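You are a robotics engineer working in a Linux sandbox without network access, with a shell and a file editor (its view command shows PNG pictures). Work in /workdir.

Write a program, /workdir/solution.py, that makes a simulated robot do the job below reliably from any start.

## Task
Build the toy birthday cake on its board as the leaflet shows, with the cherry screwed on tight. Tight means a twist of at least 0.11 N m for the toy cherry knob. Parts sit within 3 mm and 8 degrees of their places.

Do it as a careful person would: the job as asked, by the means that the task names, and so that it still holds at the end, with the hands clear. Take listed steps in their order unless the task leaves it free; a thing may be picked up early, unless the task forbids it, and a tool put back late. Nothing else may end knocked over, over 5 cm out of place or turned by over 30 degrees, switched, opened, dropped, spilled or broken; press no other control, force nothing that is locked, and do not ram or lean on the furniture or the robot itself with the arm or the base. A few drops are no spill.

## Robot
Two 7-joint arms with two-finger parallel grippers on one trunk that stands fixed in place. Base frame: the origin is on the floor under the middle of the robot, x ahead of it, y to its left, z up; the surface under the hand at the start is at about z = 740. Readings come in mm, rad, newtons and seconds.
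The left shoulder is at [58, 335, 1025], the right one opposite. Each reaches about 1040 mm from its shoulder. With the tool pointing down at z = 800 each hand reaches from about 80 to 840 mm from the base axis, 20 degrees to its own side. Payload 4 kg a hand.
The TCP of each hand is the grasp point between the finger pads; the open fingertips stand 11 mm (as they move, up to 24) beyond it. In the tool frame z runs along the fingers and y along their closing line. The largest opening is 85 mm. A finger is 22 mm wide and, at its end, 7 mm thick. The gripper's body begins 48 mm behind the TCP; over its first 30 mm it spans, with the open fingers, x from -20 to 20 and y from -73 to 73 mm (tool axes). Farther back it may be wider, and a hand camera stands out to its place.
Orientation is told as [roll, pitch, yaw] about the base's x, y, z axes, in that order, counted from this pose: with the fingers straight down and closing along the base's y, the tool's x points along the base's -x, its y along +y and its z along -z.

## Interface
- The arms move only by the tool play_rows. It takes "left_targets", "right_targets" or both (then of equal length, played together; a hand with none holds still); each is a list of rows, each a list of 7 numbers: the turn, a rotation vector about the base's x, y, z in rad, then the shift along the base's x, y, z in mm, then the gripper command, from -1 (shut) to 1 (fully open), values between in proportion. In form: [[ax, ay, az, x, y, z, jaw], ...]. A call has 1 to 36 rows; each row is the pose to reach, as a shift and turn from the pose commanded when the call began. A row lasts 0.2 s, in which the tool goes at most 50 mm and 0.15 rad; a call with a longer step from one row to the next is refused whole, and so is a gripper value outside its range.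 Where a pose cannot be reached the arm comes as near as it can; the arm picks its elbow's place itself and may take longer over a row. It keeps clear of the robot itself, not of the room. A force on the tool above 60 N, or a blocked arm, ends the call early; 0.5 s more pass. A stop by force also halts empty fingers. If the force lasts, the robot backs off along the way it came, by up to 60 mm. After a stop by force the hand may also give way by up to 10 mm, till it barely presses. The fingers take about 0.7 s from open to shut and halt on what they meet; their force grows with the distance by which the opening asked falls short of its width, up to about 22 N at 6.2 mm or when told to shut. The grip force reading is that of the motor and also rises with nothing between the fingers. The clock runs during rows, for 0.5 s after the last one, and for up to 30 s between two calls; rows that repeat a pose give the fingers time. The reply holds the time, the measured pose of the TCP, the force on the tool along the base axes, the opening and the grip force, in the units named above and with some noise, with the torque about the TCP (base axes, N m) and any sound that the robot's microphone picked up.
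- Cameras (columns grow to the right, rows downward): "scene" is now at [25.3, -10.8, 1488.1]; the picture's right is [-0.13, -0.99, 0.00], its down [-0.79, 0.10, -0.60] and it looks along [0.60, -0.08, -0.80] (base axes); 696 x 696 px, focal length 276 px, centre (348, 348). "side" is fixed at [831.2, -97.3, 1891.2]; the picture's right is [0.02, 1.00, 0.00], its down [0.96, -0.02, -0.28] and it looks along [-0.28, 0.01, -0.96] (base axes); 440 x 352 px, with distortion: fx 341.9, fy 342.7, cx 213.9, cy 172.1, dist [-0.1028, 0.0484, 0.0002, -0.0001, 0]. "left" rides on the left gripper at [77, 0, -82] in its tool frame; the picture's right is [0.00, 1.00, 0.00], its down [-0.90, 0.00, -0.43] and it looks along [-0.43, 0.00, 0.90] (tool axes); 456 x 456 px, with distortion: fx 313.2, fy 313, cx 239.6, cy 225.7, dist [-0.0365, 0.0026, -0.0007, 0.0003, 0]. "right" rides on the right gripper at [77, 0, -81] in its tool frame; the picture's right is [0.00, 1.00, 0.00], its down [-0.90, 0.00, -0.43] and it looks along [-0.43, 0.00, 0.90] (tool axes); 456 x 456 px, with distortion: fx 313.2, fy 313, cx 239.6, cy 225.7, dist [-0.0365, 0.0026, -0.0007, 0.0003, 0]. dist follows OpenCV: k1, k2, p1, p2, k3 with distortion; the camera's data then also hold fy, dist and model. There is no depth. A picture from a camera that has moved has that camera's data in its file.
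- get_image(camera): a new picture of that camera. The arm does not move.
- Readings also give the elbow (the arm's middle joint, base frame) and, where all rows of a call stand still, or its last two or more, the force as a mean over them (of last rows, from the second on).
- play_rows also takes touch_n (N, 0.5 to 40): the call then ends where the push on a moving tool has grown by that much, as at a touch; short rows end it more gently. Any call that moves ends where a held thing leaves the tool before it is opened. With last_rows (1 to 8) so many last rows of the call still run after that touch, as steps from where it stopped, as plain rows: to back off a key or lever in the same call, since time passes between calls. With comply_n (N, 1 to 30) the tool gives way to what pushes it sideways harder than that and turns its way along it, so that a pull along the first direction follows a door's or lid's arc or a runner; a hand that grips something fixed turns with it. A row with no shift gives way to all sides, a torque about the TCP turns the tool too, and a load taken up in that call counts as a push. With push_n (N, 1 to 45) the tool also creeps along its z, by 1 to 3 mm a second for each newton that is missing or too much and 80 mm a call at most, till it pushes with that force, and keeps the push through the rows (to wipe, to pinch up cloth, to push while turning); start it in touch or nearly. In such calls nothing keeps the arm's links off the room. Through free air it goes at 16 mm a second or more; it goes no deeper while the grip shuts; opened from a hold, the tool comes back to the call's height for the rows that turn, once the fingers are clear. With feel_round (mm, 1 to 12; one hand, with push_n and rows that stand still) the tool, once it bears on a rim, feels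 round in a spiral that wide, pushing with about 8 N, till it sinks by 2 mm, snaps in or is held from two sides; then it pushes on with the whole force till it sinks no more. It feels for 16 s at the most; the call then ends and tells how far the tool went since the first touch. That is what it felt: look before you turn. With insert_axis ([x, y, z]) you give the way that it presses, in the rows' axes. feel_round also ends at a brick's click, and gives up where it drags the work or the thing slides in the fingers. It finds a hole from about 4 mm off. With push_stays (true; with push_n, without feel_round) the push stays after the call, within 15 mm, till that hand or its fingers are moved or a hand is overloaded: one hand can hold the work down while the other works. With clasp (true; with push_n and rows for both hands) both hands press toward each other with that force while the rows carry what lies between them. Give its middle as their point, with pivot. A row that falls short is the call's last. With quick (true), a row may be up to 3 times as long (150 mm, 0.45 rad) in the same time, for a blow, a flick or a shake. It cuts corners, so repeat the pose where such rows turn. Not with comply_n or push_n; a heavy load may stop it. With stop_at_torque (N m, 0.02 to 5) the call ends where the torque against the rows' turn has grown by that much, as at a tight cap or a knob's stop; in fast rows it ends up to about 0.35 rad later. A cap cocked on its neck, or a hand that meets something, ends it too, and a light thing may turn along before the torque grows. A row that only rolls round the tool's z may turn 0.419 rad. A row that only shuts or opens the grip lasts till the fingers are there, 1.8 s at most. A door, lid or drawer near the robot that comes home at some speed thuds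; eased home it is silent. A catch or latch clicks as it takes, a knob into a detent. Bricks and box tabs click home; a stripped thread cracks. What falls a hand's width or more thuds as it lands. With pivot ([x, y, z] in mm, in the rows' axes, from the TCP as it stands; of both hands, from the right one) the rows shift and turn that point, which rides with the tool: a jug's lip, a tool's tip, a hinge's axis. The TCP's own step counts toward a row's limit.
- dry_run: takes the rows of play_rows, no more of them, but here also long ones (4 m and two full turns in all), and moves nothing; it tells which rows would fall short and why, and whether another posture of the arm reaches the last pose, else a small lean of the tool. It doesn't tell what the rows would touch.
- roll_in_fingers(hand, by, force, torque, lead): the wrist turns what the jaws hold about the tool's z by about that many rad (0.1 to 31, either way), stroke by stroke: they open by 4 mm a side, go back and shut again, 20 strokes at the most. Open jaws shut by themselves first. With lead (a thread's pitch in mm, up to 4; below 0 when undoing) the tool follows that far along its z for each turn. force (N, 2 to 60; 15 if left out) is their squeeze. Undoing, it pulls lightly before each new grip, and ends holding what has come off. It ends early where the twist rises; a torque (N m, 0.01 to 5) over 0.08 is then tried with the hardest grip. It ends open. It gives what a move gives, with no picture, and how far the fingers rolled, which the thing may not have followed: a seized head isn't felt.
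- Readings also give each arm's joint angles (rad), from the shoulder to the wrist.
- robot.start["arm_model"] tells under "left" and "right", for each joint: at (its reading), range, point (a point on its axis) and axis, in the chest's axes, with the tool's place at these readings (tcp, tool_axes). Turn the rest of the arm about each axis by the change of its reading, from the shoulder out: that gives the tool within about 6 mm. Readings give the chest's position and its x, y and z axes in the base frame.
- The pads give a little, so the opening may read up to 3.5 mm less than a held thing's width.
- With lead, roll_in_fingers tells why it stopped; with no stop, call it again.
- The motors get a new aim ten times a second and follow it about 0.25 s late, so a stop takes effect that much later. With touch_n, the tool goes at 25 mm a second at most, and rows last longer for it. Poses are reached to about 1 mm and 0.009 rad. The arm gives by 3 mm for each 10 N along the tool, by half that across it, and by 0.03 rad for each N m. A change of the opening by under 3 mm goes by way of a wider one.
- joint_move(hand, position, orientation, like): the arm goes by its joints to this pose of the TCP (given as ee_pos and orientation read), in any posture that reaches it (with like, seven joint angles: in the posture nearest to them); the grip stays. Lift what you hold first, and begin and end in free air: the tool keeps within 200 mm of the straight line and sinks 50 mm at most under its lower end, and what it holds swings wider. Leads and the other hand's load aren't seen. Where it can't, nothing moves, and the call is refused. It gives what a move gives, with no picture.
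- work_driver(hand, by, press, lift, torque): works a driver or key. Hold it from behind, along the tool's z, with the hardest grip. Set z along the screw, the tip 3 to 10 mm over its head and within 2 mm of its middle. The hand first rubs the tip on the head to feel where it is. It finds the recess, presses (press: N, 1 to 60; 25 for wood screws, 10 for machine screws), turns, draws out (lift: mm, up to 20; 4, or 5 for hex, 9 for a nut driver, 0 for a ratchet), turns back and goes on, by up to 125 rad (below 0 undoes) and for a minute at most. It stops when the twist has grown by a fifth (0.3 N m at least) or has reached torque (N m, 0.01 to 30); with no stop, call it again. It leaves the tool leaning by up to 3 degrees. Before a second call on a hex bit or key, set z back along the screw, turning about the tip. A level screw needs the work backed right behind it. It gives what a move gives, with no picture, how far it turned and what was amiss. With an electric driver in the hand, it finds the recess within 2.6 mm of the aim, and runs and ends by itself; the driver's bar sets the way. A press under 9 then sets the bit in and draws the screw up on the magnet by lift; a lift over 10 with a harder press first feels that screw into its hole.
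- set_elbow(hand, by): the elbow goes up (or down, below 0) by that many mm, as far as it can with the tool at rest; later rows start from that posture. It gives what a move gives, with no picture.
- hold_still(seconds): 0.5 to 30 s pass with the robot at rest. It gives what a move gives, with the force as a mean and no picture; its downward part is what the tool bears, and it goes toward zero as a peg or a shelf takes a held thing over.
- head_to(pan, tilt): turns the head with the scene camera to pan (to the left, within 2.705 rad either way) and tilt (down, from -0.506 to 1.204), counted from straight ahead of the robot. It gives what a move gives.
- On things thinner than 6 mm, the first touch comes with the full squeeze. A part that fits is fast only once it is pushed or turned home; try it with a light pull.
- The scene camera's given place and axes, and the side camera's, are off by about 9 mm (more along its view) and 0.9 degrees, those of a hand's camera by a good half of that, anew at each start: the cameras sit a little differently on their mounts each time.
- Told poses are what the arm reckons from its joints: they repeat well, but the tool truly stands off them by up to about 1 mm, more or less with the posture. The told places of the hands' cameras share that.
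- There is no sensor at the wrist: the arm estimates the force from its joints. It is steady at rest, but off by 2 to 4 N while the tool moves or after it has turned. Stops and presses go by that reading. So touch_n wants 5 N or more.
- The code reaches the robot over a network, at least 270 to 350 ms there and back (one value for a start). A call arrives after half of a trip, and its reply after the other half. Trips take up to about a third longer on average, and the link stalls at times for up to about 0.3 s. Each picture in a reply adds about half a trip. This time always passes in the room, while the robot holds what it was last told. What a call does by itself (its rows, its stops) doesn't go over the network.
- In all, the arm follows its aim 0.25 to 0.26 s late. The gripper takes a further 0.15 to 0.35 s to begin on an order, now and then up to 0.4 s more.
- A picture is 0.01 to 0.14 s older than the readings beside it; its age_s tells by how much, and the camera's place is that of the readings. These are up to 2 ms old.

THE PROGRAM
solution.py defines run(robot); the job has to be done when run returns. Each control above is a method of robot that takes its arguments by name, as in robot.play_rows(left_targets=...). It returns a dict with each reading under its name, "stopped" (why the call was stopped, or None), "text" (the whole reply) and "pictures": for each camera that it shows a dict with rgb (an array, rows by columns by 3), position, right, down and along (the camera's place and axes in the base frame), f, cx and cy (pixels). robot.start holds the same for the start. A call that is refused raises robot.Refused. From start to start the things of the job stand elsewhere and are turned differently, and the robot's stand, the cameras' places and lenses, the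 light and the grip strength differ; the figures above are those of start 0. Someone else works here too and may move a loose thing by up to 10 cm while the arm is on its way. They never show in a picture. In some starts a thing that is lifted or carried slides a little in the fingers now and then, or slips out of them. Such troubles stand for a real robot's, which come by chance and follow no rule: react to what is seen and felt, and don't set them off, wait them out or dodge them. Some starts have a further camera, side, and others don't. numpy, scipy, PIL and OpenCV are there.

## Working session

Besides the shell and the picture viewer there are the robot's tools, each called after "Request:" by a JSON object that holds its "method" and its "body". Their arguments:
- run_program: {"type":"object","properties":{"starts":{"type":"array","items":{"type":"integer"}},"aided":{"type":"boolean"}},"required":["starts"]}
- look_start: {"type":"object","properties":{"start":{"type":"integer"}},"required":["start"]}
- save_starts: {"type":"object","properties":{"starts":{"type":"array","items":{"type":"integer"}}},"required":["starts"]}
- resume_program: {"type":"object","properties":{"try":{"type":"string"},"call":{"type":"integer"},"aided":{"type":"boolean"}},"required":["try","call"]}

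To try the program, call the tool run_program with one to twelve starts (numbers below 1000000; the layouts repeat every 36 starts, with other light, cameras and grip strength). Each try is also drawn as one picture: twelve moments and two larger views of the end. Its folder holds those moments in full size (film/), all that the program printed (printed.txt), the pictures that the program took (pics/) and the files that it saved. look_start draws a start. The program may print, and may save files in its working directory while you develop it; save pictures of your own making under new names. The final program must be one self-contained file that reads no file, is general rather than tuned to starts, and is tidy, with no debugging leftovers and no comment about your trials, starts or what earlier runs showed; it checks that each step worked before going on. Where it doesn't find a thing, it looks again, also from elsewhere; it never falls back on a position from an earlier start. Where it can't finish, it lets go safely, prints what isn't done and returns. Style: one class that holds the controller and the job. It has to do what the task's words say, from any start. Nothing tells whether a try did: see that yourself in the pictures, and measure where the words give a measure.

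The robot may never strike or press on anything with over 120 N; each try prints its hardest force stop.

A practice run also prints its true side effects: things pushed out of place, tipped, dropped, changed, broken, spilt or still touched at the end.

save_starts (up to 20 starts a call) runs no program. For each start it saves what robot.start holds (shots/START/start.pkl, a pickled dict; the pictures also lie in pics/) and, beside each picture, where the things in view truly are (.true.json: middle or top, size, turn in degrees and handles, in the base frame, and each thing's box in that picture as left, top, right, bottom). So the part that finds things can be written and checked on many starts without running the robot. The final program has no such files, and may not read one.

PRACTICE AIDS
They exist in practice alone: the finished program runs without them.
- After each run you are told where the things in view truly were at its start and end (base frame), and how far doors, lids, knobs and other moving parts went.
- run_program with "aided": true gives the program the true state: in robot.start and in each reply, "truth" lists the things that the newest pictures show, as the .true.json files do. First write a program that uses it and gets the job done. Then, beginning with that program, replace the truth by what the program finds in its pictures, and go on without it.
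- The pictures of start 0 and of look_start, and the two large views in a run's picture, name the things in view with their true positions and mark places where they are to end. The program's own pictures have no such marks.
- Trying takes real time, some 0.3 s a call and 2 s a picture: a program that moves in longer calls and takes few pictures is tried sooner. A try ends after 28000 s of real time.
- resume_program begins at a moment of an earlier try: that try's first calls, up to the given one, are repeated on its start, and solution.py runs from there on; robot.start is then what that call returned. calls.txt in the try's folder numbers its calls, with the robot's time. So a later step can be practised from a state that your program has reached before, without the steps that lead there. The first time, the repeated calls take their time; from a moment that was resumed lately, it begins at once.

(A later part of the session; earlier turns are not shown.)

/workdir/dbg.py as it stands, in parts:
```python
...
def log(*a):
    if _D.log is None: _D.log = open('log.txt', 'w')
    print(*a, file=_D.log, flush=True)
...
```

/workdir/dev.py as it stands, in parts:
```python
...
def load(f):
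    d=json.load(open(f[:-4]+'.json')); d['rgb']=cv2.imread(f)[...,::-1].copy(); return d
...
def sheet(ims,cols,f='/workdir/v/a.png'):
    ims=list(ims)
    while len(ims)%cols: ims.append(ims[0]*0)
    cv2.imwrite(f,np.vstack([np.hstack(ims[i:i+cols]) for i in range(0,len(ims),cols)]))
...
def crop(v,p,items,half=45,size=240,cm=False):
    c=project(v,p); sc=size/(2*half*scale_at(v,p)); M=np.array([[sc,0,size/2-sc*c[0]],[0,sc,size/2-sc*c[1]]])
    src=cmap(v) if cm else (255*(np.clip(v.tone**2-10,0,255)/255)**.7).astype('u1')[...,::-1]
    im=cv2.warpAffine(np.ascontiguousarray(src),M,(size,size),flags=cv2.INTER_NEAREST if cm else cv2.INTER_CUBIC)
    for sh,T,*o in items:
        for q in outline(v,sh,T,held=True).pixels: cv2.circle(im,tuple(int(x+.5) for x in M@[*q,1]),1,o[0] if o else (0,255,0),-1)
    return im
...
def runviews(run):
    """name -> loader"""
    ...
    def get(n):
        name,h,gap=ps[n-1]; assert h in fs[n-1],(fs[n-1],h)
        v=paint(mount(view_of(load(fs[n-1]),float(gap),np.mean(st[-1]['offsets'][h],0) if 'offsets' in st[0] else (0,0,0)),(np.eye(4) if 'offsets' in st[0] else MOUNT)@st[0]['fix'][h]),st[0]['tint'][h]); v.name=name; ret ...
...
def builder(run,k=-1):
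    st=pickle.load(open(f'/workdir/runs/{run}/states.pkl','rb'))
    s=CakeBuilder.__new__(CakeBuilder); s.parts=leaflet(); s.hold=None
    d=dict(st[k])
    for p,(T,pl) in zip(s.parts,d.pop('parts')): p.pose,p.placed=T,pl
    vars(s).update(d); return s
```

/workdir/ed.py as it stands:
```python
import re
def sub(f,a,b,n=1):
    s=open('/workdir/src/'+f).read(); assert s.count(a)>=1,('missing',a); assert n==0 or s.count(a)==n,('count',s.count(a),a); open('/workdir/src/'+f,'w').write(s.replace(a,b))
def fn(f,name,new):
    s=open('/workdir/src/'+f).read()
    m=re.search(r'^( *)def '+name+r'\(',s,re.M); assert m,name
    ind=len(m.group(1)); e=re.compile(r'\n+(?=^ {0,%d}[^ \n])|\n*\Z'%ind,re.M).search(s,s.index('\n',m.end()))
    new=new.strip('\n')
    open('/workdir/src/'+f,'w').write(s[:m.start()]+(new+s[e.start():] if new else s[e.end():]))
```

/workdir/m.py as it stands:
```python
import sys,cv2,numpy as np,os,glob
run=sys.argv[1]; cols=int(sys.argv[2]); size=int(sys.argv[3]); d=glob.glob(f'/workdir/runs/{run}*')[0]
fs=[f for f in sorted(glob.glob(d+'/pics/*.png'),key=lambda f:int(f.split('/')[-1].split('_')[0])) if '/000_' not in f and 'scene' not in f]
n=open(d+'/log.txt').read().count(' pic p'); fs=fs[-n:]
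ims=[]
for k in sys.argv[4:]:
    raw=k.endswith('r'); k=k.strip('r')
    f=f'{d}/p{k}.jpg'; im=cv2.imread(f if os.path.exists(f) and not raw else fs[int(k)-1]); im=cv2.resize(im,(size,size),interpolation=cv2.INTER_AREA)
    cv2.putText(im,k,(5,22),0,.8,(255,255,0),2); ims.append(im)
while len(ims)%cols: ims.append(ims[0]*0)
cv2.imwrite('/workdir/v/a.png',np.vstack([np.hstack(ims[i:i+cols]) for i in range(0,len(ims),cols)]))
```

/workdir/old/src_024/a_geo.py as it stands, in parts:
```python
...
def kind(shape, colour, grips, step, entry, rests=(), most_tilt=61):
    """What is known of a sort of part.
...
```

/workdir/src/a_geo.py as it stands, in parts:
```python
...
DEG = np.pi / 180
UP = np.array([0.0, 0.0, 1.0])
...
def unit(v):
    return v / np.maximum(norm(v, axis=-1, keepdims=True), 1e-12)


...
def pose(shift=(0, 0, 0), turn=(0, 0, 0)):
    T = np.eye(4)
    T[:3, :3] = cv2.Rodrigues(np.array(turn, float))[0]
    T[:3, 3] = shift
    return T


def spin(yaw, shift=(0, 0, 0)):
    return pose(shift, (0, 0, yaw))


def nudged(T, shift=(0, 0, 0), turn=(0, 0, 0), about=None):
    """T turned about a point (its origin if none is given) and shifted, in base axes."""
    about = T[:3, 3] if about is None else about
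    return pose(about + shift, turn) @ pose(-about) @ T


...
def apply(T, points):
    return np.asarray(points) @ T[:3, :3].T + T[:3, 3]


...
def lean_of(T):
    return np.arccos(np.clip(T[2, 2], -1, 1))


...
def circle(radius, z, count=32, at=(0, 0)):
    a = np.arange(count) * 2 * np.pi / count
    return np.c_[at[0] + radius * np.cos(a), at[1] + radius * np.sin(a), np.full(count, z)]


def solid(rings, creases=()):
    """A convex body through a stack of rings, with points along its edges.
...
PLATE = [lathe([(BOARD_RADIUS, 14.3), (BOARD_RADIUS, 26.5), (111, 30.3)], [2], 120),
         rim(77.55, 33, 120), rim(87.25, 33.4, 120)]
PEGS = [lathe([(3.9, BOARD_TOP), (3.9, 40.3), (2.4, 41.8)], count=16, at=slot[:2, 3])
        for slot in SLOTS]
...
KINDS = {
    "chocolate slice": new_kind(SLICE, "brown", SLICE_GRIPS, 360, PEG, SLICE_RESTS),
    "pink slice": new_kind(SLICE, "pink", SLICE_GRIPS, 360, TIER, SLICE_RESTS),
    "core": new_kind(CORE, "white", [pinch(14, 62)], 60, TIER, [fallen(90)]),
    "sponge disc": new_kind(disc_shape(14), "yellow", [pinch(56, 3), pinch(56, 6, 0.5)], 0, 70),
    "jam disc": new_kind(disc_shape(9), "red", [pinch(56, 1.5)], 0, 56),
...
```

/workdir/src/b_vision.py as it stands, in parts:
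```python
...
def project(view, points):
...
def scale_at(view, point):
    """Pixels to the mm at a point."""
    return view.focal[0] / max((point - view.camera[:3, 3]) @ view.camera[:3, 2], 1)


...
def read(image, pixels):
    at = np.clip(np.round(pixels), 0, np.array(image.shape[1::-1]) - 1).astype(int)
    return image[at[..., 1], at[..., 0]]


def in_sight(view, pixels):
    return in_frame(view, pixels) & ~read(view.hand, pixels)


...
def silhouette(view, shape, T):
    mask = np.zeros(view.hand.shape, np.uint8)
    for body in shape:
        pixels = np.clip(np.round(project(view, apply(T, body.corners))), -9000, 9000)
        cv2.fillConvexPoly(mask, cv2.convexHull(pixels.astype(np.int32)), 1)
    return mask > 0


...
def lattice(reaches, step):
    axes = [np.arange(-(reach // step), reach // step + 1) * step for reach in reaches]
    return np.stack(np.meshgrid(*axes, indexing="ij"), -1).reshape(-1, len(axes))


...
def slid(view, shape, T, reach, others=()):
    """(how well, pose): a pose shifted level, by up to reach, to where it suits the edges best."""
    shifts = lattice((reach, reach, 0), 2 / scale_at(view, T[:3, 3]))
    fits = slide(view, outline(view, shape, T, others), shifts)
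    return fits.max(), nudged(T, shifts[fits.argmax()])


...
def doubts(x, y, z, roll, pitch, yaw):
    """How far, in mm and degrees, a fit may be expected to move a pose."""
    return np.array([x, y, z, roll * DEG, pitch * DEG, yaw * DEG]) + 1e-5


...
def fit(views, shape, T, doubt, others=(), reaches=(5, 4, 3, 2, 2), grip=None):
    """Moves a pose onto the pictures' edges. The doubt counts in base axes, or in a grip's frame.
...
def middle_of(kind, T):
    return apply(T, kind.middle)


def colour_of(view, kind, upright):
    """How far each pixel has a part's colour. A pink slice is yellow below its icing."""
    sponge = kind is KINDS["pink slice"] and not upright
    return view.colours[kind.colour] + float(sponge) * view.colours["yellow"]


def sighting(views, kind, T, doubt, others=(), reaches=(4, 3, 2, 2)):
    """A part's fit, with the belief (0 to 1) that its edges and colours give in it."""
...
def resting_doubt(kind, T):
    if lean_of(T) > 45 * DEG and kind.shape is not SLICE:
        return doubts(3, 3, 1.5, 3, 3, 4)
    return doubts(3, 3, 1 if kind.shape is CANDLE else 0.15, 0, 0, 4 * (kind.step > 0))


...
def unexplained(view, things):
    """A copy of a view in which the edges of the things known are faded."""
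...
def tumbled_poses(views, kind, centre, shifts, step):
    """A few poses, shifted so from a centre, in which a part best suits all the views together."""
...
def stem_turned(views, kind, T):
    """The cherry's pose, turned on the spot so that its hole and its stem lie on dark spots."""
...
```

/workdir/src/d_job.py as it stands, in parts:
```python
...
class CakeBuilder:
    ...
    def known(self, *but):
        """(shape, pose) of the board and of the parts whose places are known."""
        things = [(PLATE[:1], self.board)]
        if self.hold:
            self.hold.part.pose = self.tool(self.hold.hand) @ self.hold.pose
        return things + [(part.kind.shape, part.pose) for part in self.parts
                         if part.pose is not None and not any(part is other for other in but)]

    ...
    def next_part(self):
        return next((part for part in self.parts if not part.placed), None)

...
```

```bash
cd /workdir && f(){ grep -v '^      ' runs/029_start$1/log.txt | grep -v "rolled\|host\|  board" | cut -c1-165; };  echo "## 94"; f 94 | awk '/===== cherry/{n++} n>=1' | head -120
```

```text
## 94
===== cherry 1126.2
  plan 6.7 (direct inf) ('right', 0) -15 [ 839.5 -386.4  739.8] pick 0.3 ('RELAY', array([390. ,  80. , 739.8]), 0)
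  confirm p86 sup 0.75 bel 0.75 seen 1.00 [-0.5 -0.9 -0. ]
  LOST cherry [390.   79.8 739.9]
  found cherry 0.6 3 [390.   79.7 739.8] 0
  found cherry 0.55 1 [390.   79.4 739.8] 0
  NOTE review p87 0.00 [620.3 -99.2 863.8] lean 0 | 0.65 [390.   79.7 739.8] lean 0 | 0.61 [401.6  82.2 756.1] lean 113 | 0.67 [390.   79.4 739.8] lean 0 | 0
  plan 0.0 (direct 0.0) ('right', 0) 0 [389.9  79.6 739. ] pick 0.0 
  confirm p90 sup 0.78 bel 0.78 seen 1.00 [ 0.3 -0.1 -0. ]
  NOTE emulated drop at 174 mm [482.7   8.3 912.6]
  DROPPED
  LOST cherry [482.7   8.3 912.6]
  LOST berry [472.   20.1 739.8]
  found cherry NONE
  found berry 0.63 3 [302.7 150.5 754. ] 102
  found cherry NONE
  NOTE review p91 0.08 [620.4 -99.1 870.6] lean 0 | 0.65 [518.2 -62.6 790.7] lean 111 | 0
  found cherry NONE
  found cherry NONE
  found cherry NONE
  NOTE review p104 0.14 [619.6 -99.4 870.6] lean 0 | 0.76 [523.8 -78.5 785.5] lean 99 | 109
  plan 54.0 (direct inf) ('left', 0) -75 [522.8 -77.8 788.9] pick 45.0 ('RELAY', array([400. , -90. , 743.3]), 20)
  confirm p107 sup 0.82 bel 0.82 seen 0.97 [-0.7 -0.7 -1.1]
  MISSED
  LOST cherry [522.1 -78.5 787.8]
  found cherry NONE
  NOTE review p108 0.12 [620.3 -99.5 866.1] lean 0 | 0.78 [524.6 -76.3 791.1] lean 126 | 109
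  plan 57.0 (direct inf) ('left', 0) -82 [523.7 -78.2 789.3] pick 47.3 ('RELAY', array([400. , -90. , 743.3]), 20)
  confirm p111 sup 0.80 bel 0.80 seen 1.00 [-0.1 -0.3 -1.2]
  MISSED
  LOST cherry [523.6 -78.6 788.1]
  astray True [-0.26, 0.13, -0.92, -0.02, 0.72, 0.1, -0.29]
  found cherry NONE
  NOTE review p112 0.12 [619.9 -99.2 868.3] lean 0 | 0.75 [524.1 -76.3 790.3] lean 125 | 109
  plan 64.1 (direct inf) ('left', 0) -75 [522.4 -77.7 788.7] pick 55.0 ('RELAY', array([400. , -90. , 743.3]), 20)
  confirm p115 sup 0.79 bel 0.79 seen 0.97 [-0.5 -1.2 -0.9]
  MISSED
  LOST cherry [521.9 -78.9 787.7]
  found cherry NONE
  NOTE review p116 0.13 [620.3 -99.3 868.3] lean 0 | 0.78 [524.6 -76.3 791.4] lean 127 | 109
  plan 70.3 (direct inf) ('left', 0) -68 [521.8 -76.8 789.1] pick 61.9 ('RELAY', array([400. , -90. , 743.3]), 20)
  confirm p119 sup 0.77 bel 0.77 seen 1.00 [-0.8 -1.1 -0.8]
  MISSED
  LOST cherry [521.  -77.9 788.3]
  found cherry NONE
  NOTE review p120 0.13 [620.6 -99.3 866.1] lean 0 | 0.77 [524.5 -76.8 791.1] lean 124 | 109
  plan 74.9 (direct inf) ('left', 0) -75 [522.5 -77.7 789.4] pick 65.9 ('RELAY', array([400. , -90. , 743.3]), 20)
  confirm p123 sup 0.84 bel 0.84 seen 1.00 [ 0.1 -0.9 -1.3]
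  MISSED
  LOST cherry [522.6 -78.7 788.1]
  found cherry NONE
  NOTE review p124 0.13 [620.3 -99.4 866.1] lean 0 | 0.75 [524.5 -76.1 791.1] lean 127 | 109
  plan 79.5 (direct inf) ('left', 0) -75 [522.7 -77.6 788.9] pick 70.5 ('RELAY', array([400. , -90. , 743.3]), 20)
  confirm p127 sup 0.79 bel 0.79 seen 1.00 [-0.5 -0.6 -0.9]
  MISSED
  LOST cherry [522.2 -78.2 788. ]
  found cherry NONE
  NOTE review p128 0.12 [620.1 -99.4 868.3] lean 0 | 0.78 [538. -64. 791.] lean 125 | 109
  plan 84.9 (direct inf) ('left', 0) -75 [522.7 -77.6 789.2] pick 75.9 ('RELAY', array([400. , -90. , 743.3]), 20)
  confirm p131 sup 0.80 bel 0.80 seen 1.00 [-0.4 -0.6 -1.2]
  MISSED
  LOST cherry [522.3 -78.2 788.1]
  astray True [-0.27, 0.13, -0.94, -0.02, 0.72, 0.11, -0.3]
  found cherry NONE
  NOTE review p132 0.12 [620.2 -99.  870.6] lean 0 | 0.78 [524.5 -76.1 791.2] lean 127 | 109
```

```bash
cd /workdir && python3 m.py 029_start88 4 400 57 58 59 56 && cp v/a.png v/b1.png && python3 m.py 029_start94 4 400 104 105 106 107 && cp v/a.png v/b2.png && python3 m.py 029_start92 4 400 66 95 101 102 && python3 -c "
import cv2,numpy as np
cv2.imwrite('v/a.png',np.vstack([cv2.imread(f'v/{n}.png') for n in('b1','b2','a')]))"; grep -n "heard" runs/029_start92/log.txt | cut -c1-200; awk '/confirm p107/{on=1} on' runs/029_start94/log.txt | head -9 | cut -c1-220;  grep -B12 "LOST berry \[909" runs/029_start92/log.txt | cut -c1-180
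```

```text
321:      . 508.4 r 2 [ 754.4 -205.1  940.8] e [ 0.1 -0.3  0.2] F [-0.6  0.5  1.2] Tz -0.15 gap 59.8 f 0.1 >> heard: thud
401:      . 618.0 r 2 [ 662.5 -197.5  887.3] e [ 0.2 -0.   0.2] F [ 0.3 -0.1 -2.1] Tz 0.17 gap 59.5 f 0.0 >> heard: thud
545:      . 1029.9 l 2 [903.8 212.7 960.9] e [-0.1  0.3 -0. ] F [-0.7  0.8 -1.6] Tz -0.12 gap 25.5 f 0.0 >> heard: thud
603:      . 1133.1 r 14 [ 617.8   37.4 1002.5] e [ 0.3  0.4 -0.3] F [ 1.3 -1.4  1.8] Tz 0.06 gap 85.3 f 0.0 >> heard: thud
604:      . 1134.7 r 4 [ 617.8   37.4 1002.5] e [-0.7  0.3 -0. ] F [ 1.5 -1.1  1.3] Tz 0.02 gap 85.3 f 0.0 >> heard: thud
  confirm p107 sup 0.82 bel 0.82 seen 0.97 [-0.7 -0.7 -1.1]
      . 1326.5 l 4 [532.9 -59.5 842.3] e [0.1 0.6 0. ] F [-1.3  2.3  0.1] Tz 0.12 gap 44.5 f 0.0
      . 1328.5 l 11 [532.5 -59.3 792.3] e [ 1.2 -0.  37.4] F [-0.4  0.5  0.4] Tz 0.06 gap 44.0 f 0.0 8 >> stopped in row 6 (left hand): the force on the tool changed by as much as was asked; the commanded p
  MISSED
      . 1329.5 l 1 [532.9 -59.5 842.3] e [-1.1  0.5 -0.6] F [ 0.6 -0.2 -0.8] Tz -0.13 gap 44.5 f 0.0
  LOST cherry [522.1 -78.5 787.8]
      . 1335.5 l 25 [ 494.  -114.2  981.1] e [-0.7 -0.2 -0.4] F [ 1.  -0.4 -1.1] Tz -0.09 gap 44.5 f 0.0
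      . 1337.3 l 5 [ 485.2 -126.7 1001.9] e [-0.6 -0.7 -0.4] F [ 3.1 -0.9 -1.3] Tz -0.05 gap 44.5 f 0.0
      . 1339.0 l 4 [ 485.2 -126.7 1001.9] e [-0.5  0.1 -0.4] F [ 2.7  0.  -1.7] Tz -0.08 gap 84.8 f 0.1
      . 1015.9 l 8 [935.3 241.4 829.5] e [ 0.  -0.4  0.1] F [-0.7 -1.   2.9] Tz 0.01 gap 85.3 f 0.0
      pic p65 left 85.3 [-0.24, 0.05, 0.1]
  confirm p65 sup 0.79 bel 0.79 seen 1.00 [1.2 0.4 0. ]
      . 1018.4 l 2 [936.5 241.8 829.5] e [ 0.1 -0.1  0.4] F [ 0.4 -0.6  2.6] Tz -0.02 gap 36.4 f 0.0
      . 1021.4 l 11 [936.5 241.8 779.5] e [ 0.2 -0.2 -0.6] F [-0.8  0.3 -1.1] Tz 0.23 gap 36.4 f 0.1 8
      . 1023.1 l 2 [936.5 241.8 779.3] e [ 0.1 -0.3 -0.2] F [-0.7  0.2 -1.1] Tz 0.17 gap 22.1 f 33.7
      . 1025.3 l 7 [936.5 241.8 829.5] e [-0.3  0.6 -0. ] F [-1.5  0.3 -1.5] Tz 0.08 gap 22.1 f 33.8
      . 1028.2 l 9 [903.8 212.7 960.5] e [0.1 0.2 1.2] F [-0.6  0.4 -1.2] Tz 0.0 gap 22.1 f 33.8
      . 1029.9 l 2 [903.8 212.7 960.9] e [-0.1  0.3 -0. ] F [-0.7  0.8 -1.6] Tz -0.12 gap 25.5 f 0.0 >> heard: thud
      . 1031.5 l 2 [903.8 212.7 960.9] e [-0.1  0.3 -0. ] F [-0.6  0.7 -1.9] Tz -0.16 gap 9.5 f 0.0
  NOTE emulated drop at 256 mm [909.1 209.7 921.7]
  DROPPED
  LOST berry [909.1 209.7 921.7]
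```

View /workdir/v/a.png

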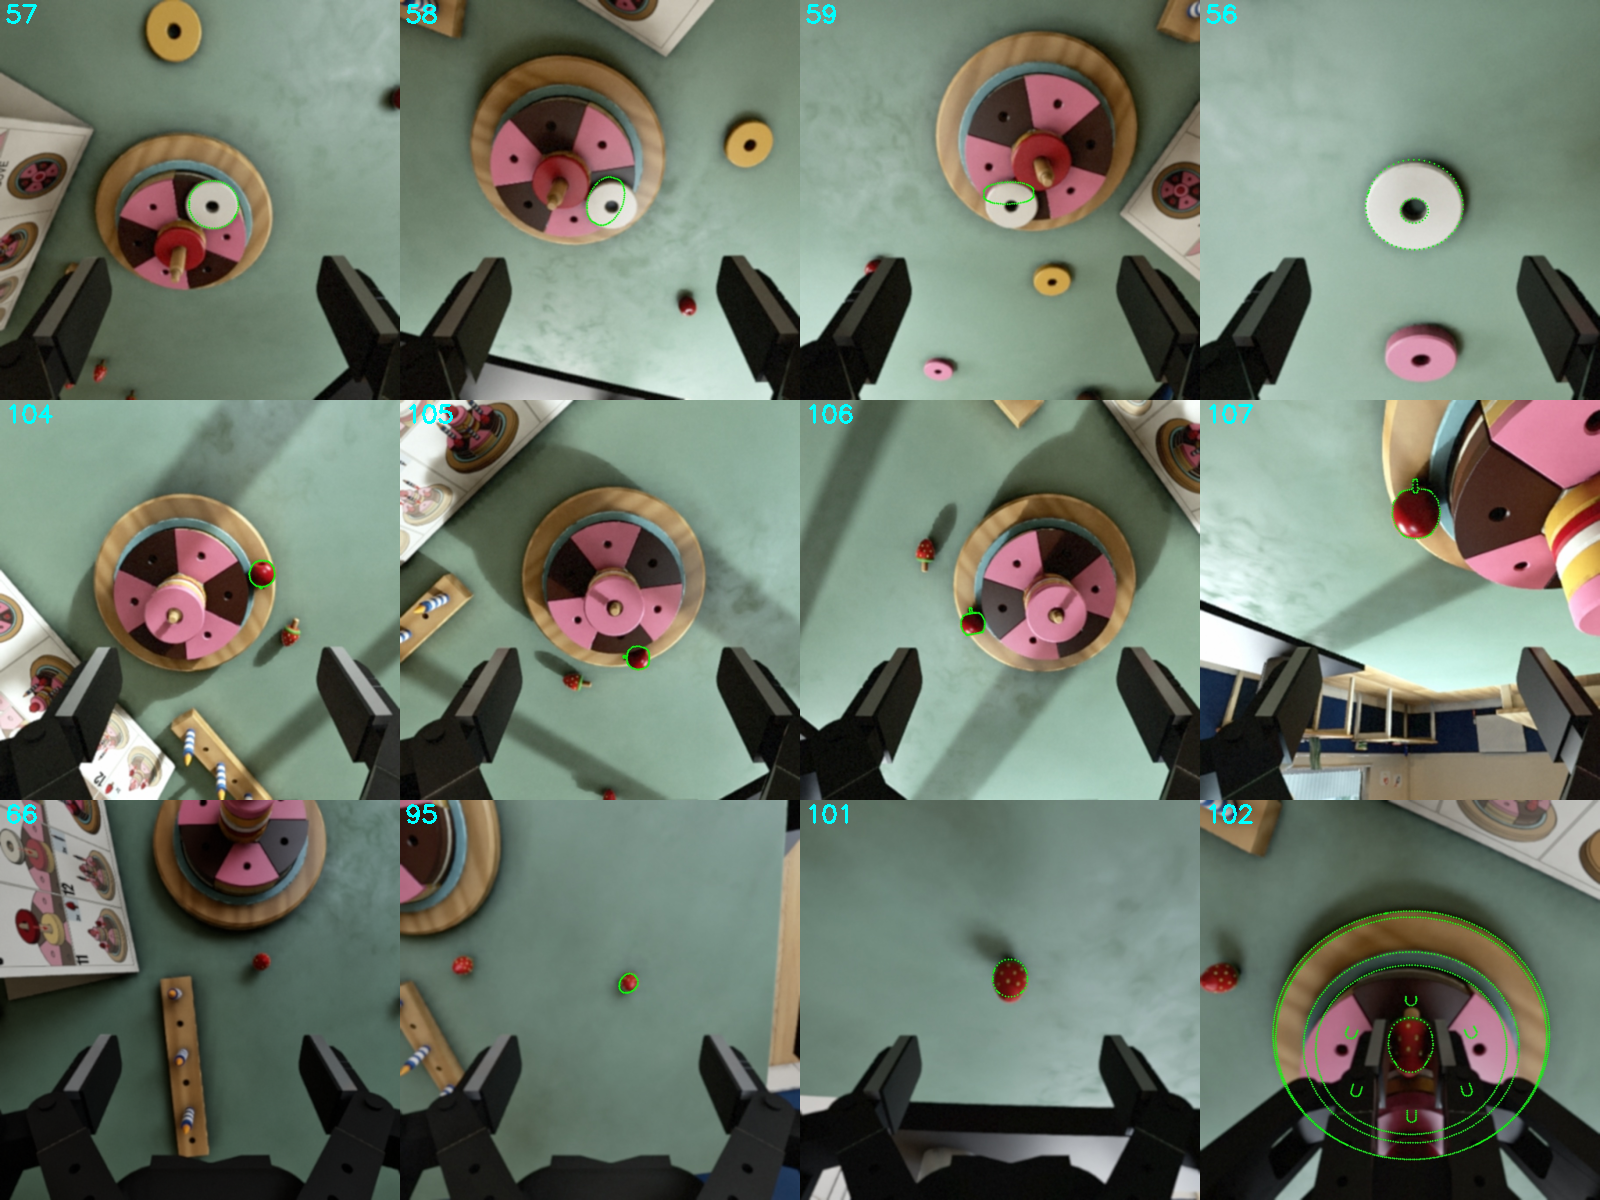

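```bash
cd /workdir && cat > t5.py <<'E'
from dev import *
run='029_start88'; get,st=runviews(run)
s=builder(run,-1); part=s.next_part(); part.pose=None; kind=part.kind
vs=[get(57+i) for i in range(3)]
others=s.known(part)+[(PLATE+PEGS,s.board)]
T=pose((609,-109,806)); F=sighting(vs,kind,T,doubts(3,3,3,6,6,6),others,(5,4,3,3,2,2))
print(F.pose[:3,3],lean_of(F.pose)/DEG,F.support,F.empty,F.likeness,F.seen)
centre=np.array([608.7,-109.2,s.table+55])
for v in vs:
    m=silhouette(v,kind.shape[:1],F.pose); print({k:round(float(c[m].mean()),2) for k,c in v.colours.items()}, read(np.minimum(4 * ndimage.uniform_filter(colour_of(v, kind, False), 11), 1),project(v,middle_of(kind,F.pose))))
fresh=[unexplained(v,others) for v in vs]
for T in tumbled_poses(fresh,kind,centre,lattice((140,140,54),3),18*DEG):
    F=sighting(vs,kind,T,doubts(3,3,3,6,6,6),others,(5,4,3,3,2,2))
    print(middle_of(kind,T),int(lean_of(T)/DEG),'->',middle_of(kind,F.pose),int(lean_of(F.pose)/DEG),'%.2f %.2f'%(F.support,F.likeness))
E
OMP_NUM_THREADS=1 python3 t5.py
```

```text
[ 608.43 -109.52  806.83] 0.8560233174450457 0.6541015320922232 0.002938614494049496 0.652179379849437 1.0
{'red': 0.02, 'pink': 0.0, 'blue': 0.0, 'yellow': 0.04, 'white': 0.89, 'brown': 0.06, 'table': 0.01} 0.23140495867768693
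{'red': 0.01, 'pink': 0.0, 'blue': 0.01, 'yellow': 0.05, 'white': 0.86, 'brown': 0.11, 'table': 0.0} 0.26446280991735593
{'red': 0.03, 'pink': 0.0, 'blue': 0.0, 'yellow': 0.04, 'white': 0.85, 'brown': 0.09, 'table': 0.0} 0.19834710743801684
[ 608.7  -109.2   807.27] 0 -> [ 608.38 -109.47  811.22] 0 0.65 0.65
[ 608.7  -109.2   807.27] 18 -> [ 608.47 -109.56  809.56] 15 0.54 0.53
[ 608.7  -109.2   807.27] 18 -> [ 608.48 -109.26  810.93] 1 0.65 0.65
[ 608.7  -106.2   804.27] 36 -> [ 607.99 -108.    806.03] 30 0.44 0.44
[ 608.7  -109.2   807.27] 18 -> [ 608.37 -109.86  810.03] 16 0.52 0.52
[ 608.7  -109.2   807.27] 18 -> [ 608.01 -109.13  810.46] 5 0.60 0.60
[ 605.7  -112.2   813.27] 18 -> [ 607.94 -110.68  813.22] 9 0.46 0.46
[ 608.7  -106.2   810.27] 36 -> [ 608.52 -107.47  810.94] 26 0.46 0.46
[ 602.7  -103.2   792.27] 126 -> [ 603.78 -104.72  795.8 ] 132 0.72 0.71
[ 614.7  -112.2   828.27] 126 -> [ 614.78 -112.18  828.11] 129 0.32 0.30
[ 608.7  -115.2   792.27] 126 -> [ 608.96 -117.46  793.82] 127 0.56 0.54
[ 617.7  -100.2   834.27] 107 -> [ 618.69 -101.4   836.35] 111 0.43 0.41
[ 620.7  -109.2   837.27] 108 -> [ 620.96 -108.92  835.64] 111 0.29 0.27
[ 623.7  -106.2   840.27] 108 -> [ 623.45 -106.79  839.4 ] 107 0.41 0.37
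[ 620.7  -121.2   792.27] 108 -> [ 620.65 -119.34  791.89] 110 0.43 0.40
[ 623.7  -121.2   807.27] 90 -> [ 623.19 -120.14  807.59] 89 0.30 0.27
[ 611.7  -124.2   792.27] 108 -> [ 613.65 -124.07  792.39] 105 0.39 0.35
[ 611.7  -118.2   825.27] 108 -> [ 611.92 -118.34  826.05] 111 0.36 0.33
[611.7  -94.2  792.27] 108 -> [612.92 -94.78 792.17] 108 0.38 0.38
[ 623.7  -112.2   792.27] 108 -> [ 623.6  -111.71  790.55] 108 0.43 0.40
[ 620.7  -103.2   831.27] 108 -> [ 620.67 -103.04  831.16] 109 0.33 0.32
[ 620.7  -103.2   834.27] 72 -> [ 620.41 -103.53  834.39] 70 0.35 0.34
[ 620.7  -109.2   837.27] 72 -> [ 621.02 -108.49  836.54] 68 0.27 0.24
[617.7  -94.2  822.27] 90 -> [617.21 -94.91 822.1 ] 91 0.30 0.30
```

```bash
cd /workdir && f(){ grep -v '^      ' runs/029_start$1/log.txt | grep -v "rolled\|host\|  board\|astray\|found" | cut -c1-165; }; for s in 90 97; do echo "## $s"; f $s | awk '/===== cherry/{n=1} /===== berry/{n=0} n>=1'; done; grep -A8 "RELAY.*, 20)" runs/029_start97/log.txt | head -0; awk '/RELAY.*, 20\)/{n=1} n&&/LOST/{exit} n' runs/029_start97/log.txt | tail -7 | cut -c1-170
```

```text
## 90
===== cherry 789.3
  plan 0.0 (direct 0.0) ('right', 0) 0 [ 405.5 -109.7  740. ] pick 0.0 
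  confirm p68 sup 0.91 bel 0.91 seen 1.00 [ 1.5 -0.4 -0. ]
  NOTE emulated drop at 80 mm [ 540.3 -103.9  913.9]
  DROPPED
  LOST cherry [ 540.3 -103.9  913.9]
  NOTE review p69 0.10 [ 619.9 -100.2  866.3] lean 0 | 0.73 [ 486.8 -110.   758.5] lean 109 | 0.69 [ 486.2 -111.9  761.5] lean 125 | 109
  plan 10.0 (direct inf) ('left', 0) -75 [ 489.  -115.8  758.1] pick 1.0 ('RELAY', array([550. ,  90. , 743.5]), 20)
  confirm p72 sup 0.77 bel 0.77 seen 1.00 [ 1.   1.8 -0.5]
  LOST cherry [550.2  89.9 746.3]
  NOTE review p73 0.18 [620.  -99.5 870.8] lean 0 | 0.66 [551.5  95.5 740. ] lean 0 | 0.59 [556.3  88.5 758.9] lean 127 | 110
  plan 10.2 (direct inf) ('left', 0) 60 [555.1 106.5 757.9] pick 2.2 ('RELAY', array([550. ,  90. , 743.5]), 20)
  confirm p76 sup 0.78 bel 0.78 seen 1.00 [ 1.   0.7 -0.9]
  LOST cherry [549.5  90.  743.8]
  NOTE review p77 0.15 [ 619.9 -100.1  864. ] lean 0 | 0.60 [556.5  99.  740. ] lean 0 | 0.56 [554.4  88.3 757.1] lean 125 | 0.71 [556.4  99.  740. ] lean 0 | 0
  plan 0.0 (direct 0.0) ('right', 0) 0 [556.1  98.9 739.1] pick 0.0 
  confirm p80 sup 0.95 bel 0.95 seen 1.00 [ 1.4 -0.9 -0. ]
  setting 0.0
  hold p81 0.65 [ 0.6 -0.4  0.2] 0.1 0.80 [-0.6 -0.3  1.6] -0.2 
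  left 0.9  [0. 0.]
  seated p82 sup 0.93 bel 0.93 seen 1.00 [-0.8  0.4  4.5] lean 0.0 | sup 0.94 bel 0.94 seen 1.00 [-0.6  0.2  4.6] lean 1.6 |
  cherry p83 sup 0.96 [0.  0.2 0.4]
## 97
===== cherry 708.7
  plan 0.0 (direct 0.0) ('right', 0) 0 [ 602.8 -482.1  739.5] pick 0.0 
  confirm p61 sup 0.93 bel 0.93 seen 1.00 [ 0.3  0.8 -0. ]
  NOTE emulated drop at 115 mm [ 616.1 -165.2  913. ]
  DROPPED
  LOST cherry [ 616.1 -165.2  913. ]
  NOTE review p62 0.15 [620.3 -50.4 865.7] lean 0 | 0.90 [ 667.4 -410.1  758.3] lean 110 | 110
  plan 10.9 (direct inf) ('right', 0) -82 [ 658.6 -411.1  757.9] pick 1.2 ('RELAY', array([510., 120., 743.]), 20)
  confirm p65 sup 0.71 bel 0.70 seen 1.00 [-2.1  4.1 -0.4]
  LOST cherry [510.5 119.7 743.1]
  NOTE review p66 0.10 [620.5 -50.  863.5] lean 0 | 0.56 [506.9 129.9 757.8] lean 109 | 0.53 [503.4 121.4 741.2] lean 11 | 0.75 [501.7 117.5 739.5] lean 0 | 0
  plan 0.0 (direct 0.0) ('right', 0) 0 [502.4 118.3 740. ] pick 0.0 
  confirm p69 sup 0.74 bel 0.74 seen 1.00 [0.3 0.4 0. ]
  setting 0.0
  hold p70 0.62 [0.8 0.1 0.1] 0.0 0.65 [0.7 0.2 0.4] 1.2 
  left 5.4 SNAG [0. 0.]
  left 5.4 SNAG [1.3 0. ]
  left 5.2 SNAG [-1.3  0. ]
  left 5.2 SNAG [0.  1.3]
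  left 5.2 SNAG [ 0.  -1.3]
  left 5.0 SNAG [2.8 0. ]
  left 4.7 SNAG [-2.8  0. ]
  left 4.8 SNAG [4.4 0. ]
  left 4.3 SNAG [-4.4  0. ]
  left 4.3 SNAG [-5.7  0. ]
  left 4.5 SNAG [-4.4  1.3]
  NOTE board 0.72 [620.1 -50.3 739.5] 30.1 0.72 [620.2 -50.3 739.5] 30.1
  setting 0.0
  hold p73 0.65 [0.2 0.  0.1] 0.0 0.67 [-0.3  0.1  0.9] 1.2 
  left 4.6 SNAG [0. 0.]
  left 4.5 SNAG [1.3 0. ]
  left 4.7 SNAG [-1.3  0. ]
  left 4.5 SNAG [0.  1.3]
  left 4.8 SNAG [ 0.  -1.3]
  left 4.4 SNAG [2.8 0. ]
  left 4.7 SNAG [-2.8  0. ]
  left 4.6 SNAG [4.4 0. ]
  left 4.0 SNAG [-4.4  0. ]
  NOTE board 0.73 [620.  -50.4 739.5] 30.2 0.73 [620.  -50.4 739.5] 30.2
  LOST cherry [499.8 109.7 739.4]
  NOTE review p76 0.00 [620.7 -50.5 863.5] lean 0 | 0.53 [477.3 130.5 739.5] lean 0 | 0.54 [486.7 132.1 759.2] lean 124 | 0.83 [476.7 130.1 739.5] lean 0 | 110
  plan 9.9 (direct inf) ('left', 0) -68 [467.4 123.5 757.6] pick 1.5 ('RELAY', array([400., -90., 743.]), 20)
  confirm p79 sup 0.82 bel 0.81 seen 1.00 [-0.1 -1.   0.7]
  LOST cherry [400.2 -90.  742.6]
  NOTE review p80 0.00 [620.7 -50.5 863.5] lean 0 | 0.63 [399.8 -89.9 739.5] lean 0 | 0.59 [399.4 -90.2 739.2] lean 1 | 0.83 [399.2 -89.8 739.5] lean 0 | 0
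  plan 0.0 (direct 0.0) ('right', 0) 0 [399.7 -89.9 739.1] pick 0.0 
  confirm p83 sup 0.93 bel 0.93 seen 1.00 [0.8 0.4 0. ]
  setting 0.0
  hold p84 0.62 [-0.1 -0.  -0. ] -0.0 0.80 [-1.2 -0.1  1.9] -0.2 SLIPPED
  left 2.4  [0. 0.]
  seated p85 sup 0.94 bel 0.93 seen 1.00 [ 0.  -0.1  6.8] lean 0.0 | sup 0.94 bel 0.94 seen 1.00 [ 0.2 -0.1  7.6] lean 1.5 |
  cherry p86 sup 0.93 [-0.1  0.3  1.3]
      . 778.4 r 2 [ 666.  -423.9  765.5] e [0.1 0.2 0.5] F [-0.8 -1.1  0.7] Tz -0.08 gap 30.0 f 20.2
      . 780.8 r 7 [ 666.  -424.1  815.5] e [ 0.7 -0.   0.9] F [-0.9 -1.3  0.4] Tz -0.23 gap 30.0 f 19.8
      . 786.9 r 24 [503.8 125.1 879.5] e [-0.4 -0.4 -0.2] F [ 2.8  0.  -0.1] Tz -0.21 gap 30.0 f 19.4
      . 789.0 r 6 [503.8 125.1 792.4] e [-0.3 -0.1 -0.2] F [ 2.3 -1.   0.6] Tz 0.13 gap 30.0 f 20.0
      . 790.4 r 1 [503.8 125.1 782.4] e [-0.2  0.1 -0.2] F [ 1.9 -1.5  1.9] Tz -0.02 gap 30.0 f 19.9
      . 792.3 r 5 [503.8 125.1 762.4] e [ 0.5 -0.3  0.2] F [2.  1.  0.2] Tz -0.09 gap 30.0 f 19.7 6
      . 793.9 r 2 [504.  125.  762.5] e [ 0.1 -0.1  0.1] F [1.7 1.3 0.2] Tz -0.08 gap 39.1 f 0.0
```

```bash
cd /workdir && cat > t4.py <<'E'
from dev import *
kind=KINDS['cherry']; ims=[]
HOLE=[solid([circle(4,0,16)[::-1]],[0])]
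for run,ns in(('029_start90',(69,73,77)),('029_start97',(62,66,76,80)),('029_start94',(91,))):
    get,st=runviews(run); fits=pickle.load(open(f'runs/{run}/fits.pkl','rb'))
    for n0 in ns:
        vs=[get(n0+i) for i in range(4)]
        for i in range(4):
            T=([f for f in fits if f[0]==n0+i] or [[T]*5])[0][4]
            ims.append(crop(vs[i],middle_of(kind,T),[(kind.shape+HOLE,T)],half=27,size=220))
            if i==0: T0=T
        stem_turned(vs[:3],kind,T0); f=stem_turned.last; print(run,n0,'upright %.2f lying %.2f yaw %d'%(f[-1],f[:-1].max(),6*f[:-1].argmax()))
        stem_turned(vs[3:],kind,T); f=stem_turned.last; print('     close: upright %.2f lying %.2f yaw %d'%(f[-1],f[:-1].max(),6*f[:-1].argmax()))
sheet(ims,8)
E
OMP_NUM_THREADS=1 python3 t4.py
```

```text
029_start90 69 upright 3.16 lying 3.55 yaw 186
     close: upright 1.12 lying 2.75 yaw 18
029_start90 73 upright 4.05 lying 4.65 yaw 252
     close: upright 1.37 lying 2.42 yaw 240
029_start90 77 upright 4.79 lying 3.84 yaw 156
     close: upright 2.79 lying 1.54 yaw 156
029_start97 62 upright 1.79 lying 2.20 yaw 300
     close: upright 0.80 lying 1.41 yaw 138
029_start97 66 upright 3.25 lying 3.19 yaw 162
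     close: upright 1.11 lying 1.40 yaw 342
029_start97 76 upright 3.33 lying 4.06 yaw 36
     close: upright 0.93 lying 1.29 yaw 228
029_start97 80 upright 4.14 lying 3.58 yaw 132
     close: upright 2.51 lying 1.28 yaw 222
029_start94 91 upright 2.66 lying 2.47 yaw 264
     close: upright 0.00 lying 0.00 yaw 0
```

View /workdir/v/a.png

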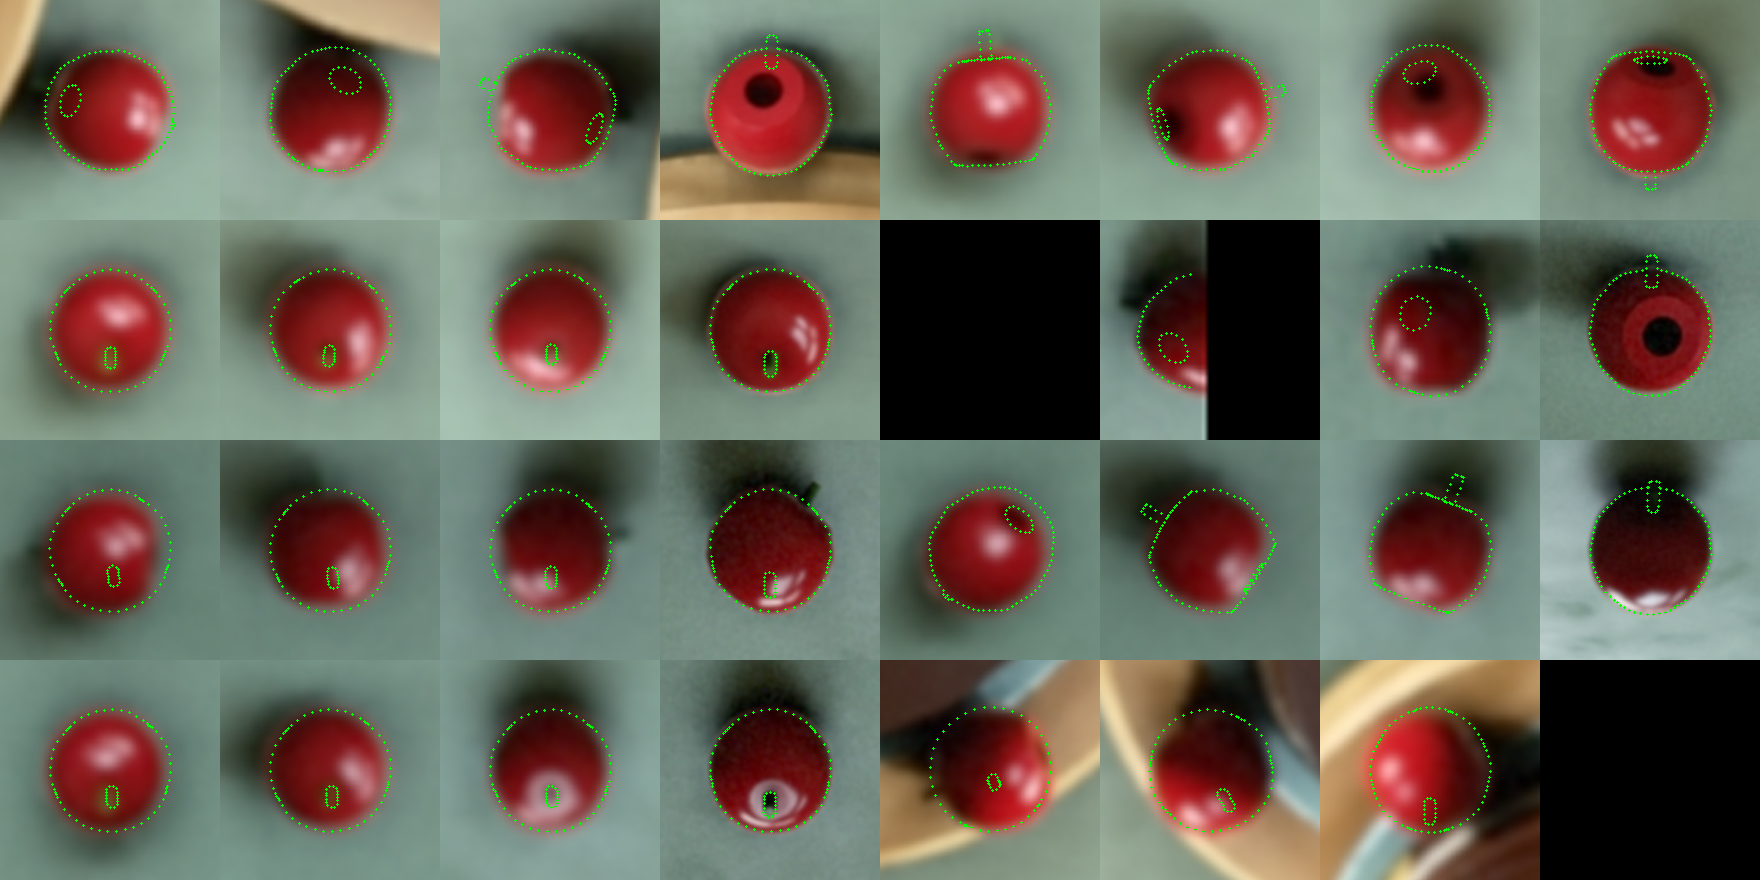

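```bash
cd /workdir && python3 - <<'E'
from ed import *
fn('b_vision.py','stem_turned','''def stem_turned(views, kind, T):
    """The cherry's pose, turned on the spot so that its hole or its stem lies on a dark spot."""
    floor, marks = apply(T, kind.cloud)[:, 2].min(), np.outer((0, 27, 30.5), UP)
    ways = [spin(yaw * DEG) @ kind.rests[1] for yaw in range(0, 360, 6)] + kind.rests[:1]
    ways = [nudged(way, (*middle_of(kind, T - way)[:2], floor)) for way in ways]
    fits = np.zeros(len(ways))
    for view, (k, way) in product(views, enumerate(ways)):
        edges, way = slid(view, kind.shape, way, 3)
        pixels, scale = project(view, apply(way, marks)), scale_at(view, T[:3, 3])
        spot, ring = (read(view.rgb[..., 0], pixels[:, None] + circle(radius * scale, 0)[:, :2]).min(1) + 8
                      for radius in (1.5, 6))
        hole, *stem = (np.clip(1 - spot / ring, 0, 0.5) - 0.13) * in_sight(view, pixels)
        facing = way[:3, 2] @ unit(view.camera[:3, 3] - way[:3, 3])
        fits[k] += edges / 400 + (facing * max(stem) if facing > 0 else -facing * hole)
    stem_turned.last = fits  # dbg
    return fit(views, kind.shape, ways[fits.argmax()], doubts(1, 1, 1.5, 0, 0, 2)).pose
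''')
E
cat > t4.py <<'E'
from dev import *
kind=KINDS['cherry']
def rep(some,T):
    stem_turned(some,kind,T); f=stem_turned.last; k=f[:-1].argmax()
    far=np.roll(f[:-1],-k)[10:-9].max()
    return 'up-lying %+.2f yaw %3d (lead %.2f)'%(f[-1]-f[k],6*k,f[k]-far)
for run,ns in(('028_start83',((58,54),(64,20),(68,46),(79,46),(85,'UP'))),('029_start90',((69,15),(73,245),(77,'UP'))),('029_start97',((62,135),(66,'?'),(76,36),(80,'UP'))),('029_start94',((104,'?'),(108,'?'),(112,'?')))):
    get,st=runviews(run); fits=pickle.load(open(f'runs/{run}/fits.pkl','rb'))
    for n0,true in ns:
        vs=[get(n0+i) for i in range(4)]
        T0,T1=[[f for f in fits if f[0]==n0+i][0][4] for i in(0,3)]
        print(run,n0,true,'\t',rep(vs[:3],T0),'| close',rep(vs[3:],T1),'| all',rep(vs,T1))
if len(sys.argv)>1:
  for d in sorted(glob.glob('runs/02[46789]*')):
    run=d[5:]; L=open(d+'/log.txt').read(); L=L.split('===== cherry')[0]
    ns=[int(x) for x in re.findall(r'NOTE review p(\d+)',L)]
    get,st=runviews(run); T=st[0]['parts'][12][0]
    c=[f for f in pickle.load(open(d+'/fits.pkl','rb')) if f[1:3]==('confirm','cherry')]
    if c: print(run,'close',rep([get(c[0][0])],c[0][4])[:14],end='; ')
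    if T is None: continue
    for n0 in ns:
        vs=[get(n0+i) for i in range(3)]
        if sum(in_sight(v,project(v,middle_of(kind,T))) for v in vs)>=2:
            F=sighting(vs,kind,T,resting_doubt(kind,T))
            if F.belief>.4: print('REV',n0,rep(vs,F.pose)[:14],end='; ')
E
OMP_NUM_THREADS=1 python3 t4.py all | sed 's/up-lying //g; s/_start/_/g'
```

```text
028_83 58 54 	 -0.30 yaw  54 (lead 0.14) | close -0.11 yaw 246 (lead 0.01) | all -0.45 yaw  54 (lead 0.18)
028_83 64 20 	 -0.30 yaw 324 (lead 0.04) | close -0.12 yaw  24 (lead 0.04) | all -0.46 yaw  24 (lead 0.21)
028_83 68 46 	 -0.57 yaw  48 (lead 0.36) | close -0.10 yaw  48 (lead 0.03) | all -0.62 yaw  42 (lead 0.35)
028_83 79 46 	 -0.59 yaw  48 (lead 0.34) | close -0.13 yaw  54 (lead 0.04) | all -0.69 yaw  54 (lead 0.40)
028_83 85 UP 	 +0.21 yaw 246 (lead 0.03) | close +0.41 yaw 168 (lead 0.00) | all +0.51 yaw 246 (lead 0.03)
029_90 69 15 	 -0.25 yaw   6 (lead 0.04) | close -0.54 yaw  12 (lead 0.41) | all -0.81 yaw  12 (lead 0.50)
029_90 73 245 	 -0.30 yaw 252 (lead 0.08) | close -0.16 yaw 240 (lead 0.05) | all -0.66 yaw 240 (lead 0.38)
029_90 77 UP 	 +0.21 yaw   0 (lead 0.00) | close +0.41 yaw  42 (lead 0.00) | all +0.64 yaw  42 (lead 0.01)
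029_97 62 135 	 -0.11 yaw  72 (lead 0.04) | close -0.21 yaw 300 (lead 0.08) | all -0.30 yaw  78 (lead 0.03)
029_97 66 ? 	 -0.24 yaw 336 (lead 0.05) | close -0.13 yaw 336 (lead 0.06) | all -0.36 yaw 336 (lead 0.12)
029_97 76 36 	 -0.41 yaw  42 (lead 0.18) | close -0.07 yaw  48 (lead 0.00) | all -0.41 yaw  36 (lead 0.17)
029_97 80 UP 	 +0.05 yaw 324 (lead 0.01) | close +0.41 yaw   0 (lead 0.01) | all +0.29 yaw   0 (lead 0.00)
029_94 104 ? 	 -0.47 yaw  60 (lead 0.08) | close -0.08 yaw 330 (lead 0.00) | all -0.52 yaw  60 (lead 0.05)
029_94 108 ? 	 -0.68 yaw  60 (lead 0.32) | close -0.13 yaw  60 (lead 0.03) | all -0.71 yaw  60 (lead 0.32)
029_94 112 ? 	 -0.66 yaw  60 (lead 0.36) | close -0.08 yaw 156 (lead 0.00) | all -0.70 yaw  60 (lead 0.28)
024_13 close +0.43; 024_18 close +0.42; REV 38 +0.23; 024_20 close +0.41; 024_22 close +0.38; 024_28 close +0.41; 024_29 close +0.41; 024_30 close +0.41; 024_31 close +0.42; 024_32 close +0.42; 024_33 close +0.40; 024_34 close +0.41; 024_35 close +0.40; 026_47 close +0.39; 026_48 close +0.41; 026_50 close +0.40; 026_51 close +0.43; 026_52 close +0.42; 026_53 close +0.43; 026_55 close +0.41; REV 52 +0.18; 026_57 close +0.40; 026_59 close +0.40; 026_60 close +0.42; 026_62 close +0.40; 027_61 close +0.41; 027_63 close +0.35; 027_64 close +0.41; 027_65 close +0.41; REV 29 +0.31; 027_66 close +0.41; REV 30 +0.36; 027_67 close +0.22; 027_68 close +0.41; 027_69 close +0.43; REV 29 +0.39; 027_70 close +0.43; 027_71 close +0.42; 027_72 close +0.40; 027_73 close +0.43; REV 36 +0.20; 028_75 close +0.40; 028_76 close +0.39; 028_77 close +0.39; 028_79 close +0.42; REV 55 +0.33; 028_80 close +0.42; REV 50 +0.15; REV 60 +0.32; 028_81 close +0.41; 028_82 close +0.40; REV 30 +0.21; 028_83 close +0.41; 028_84 close +0.20; 028_85 close +0.42; 029_86 close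 +0.41; REV 40 +0.22; 029_87 close +0.40; REV 34 +0.32; REV 44 +0.44; 029_89 close +0.42; 029_90 close +0.42; REV 26 +0.44; REV 62 +0.43; 029_91 close +0.42; REV 40 +0.44; REV 50 +0.75; 029_92 close +0.43; REV 42 +0.14; 029_93 close +0.41; REV 59 -0.02; 029_94 close +0.33; 029_95 close +0.41; REV 33 +0.29; REV 43 +0.30; REV 47 +0.24; REV 55 +0.17; 029_96 close +0.24; 029_97 close +0.40; 
```

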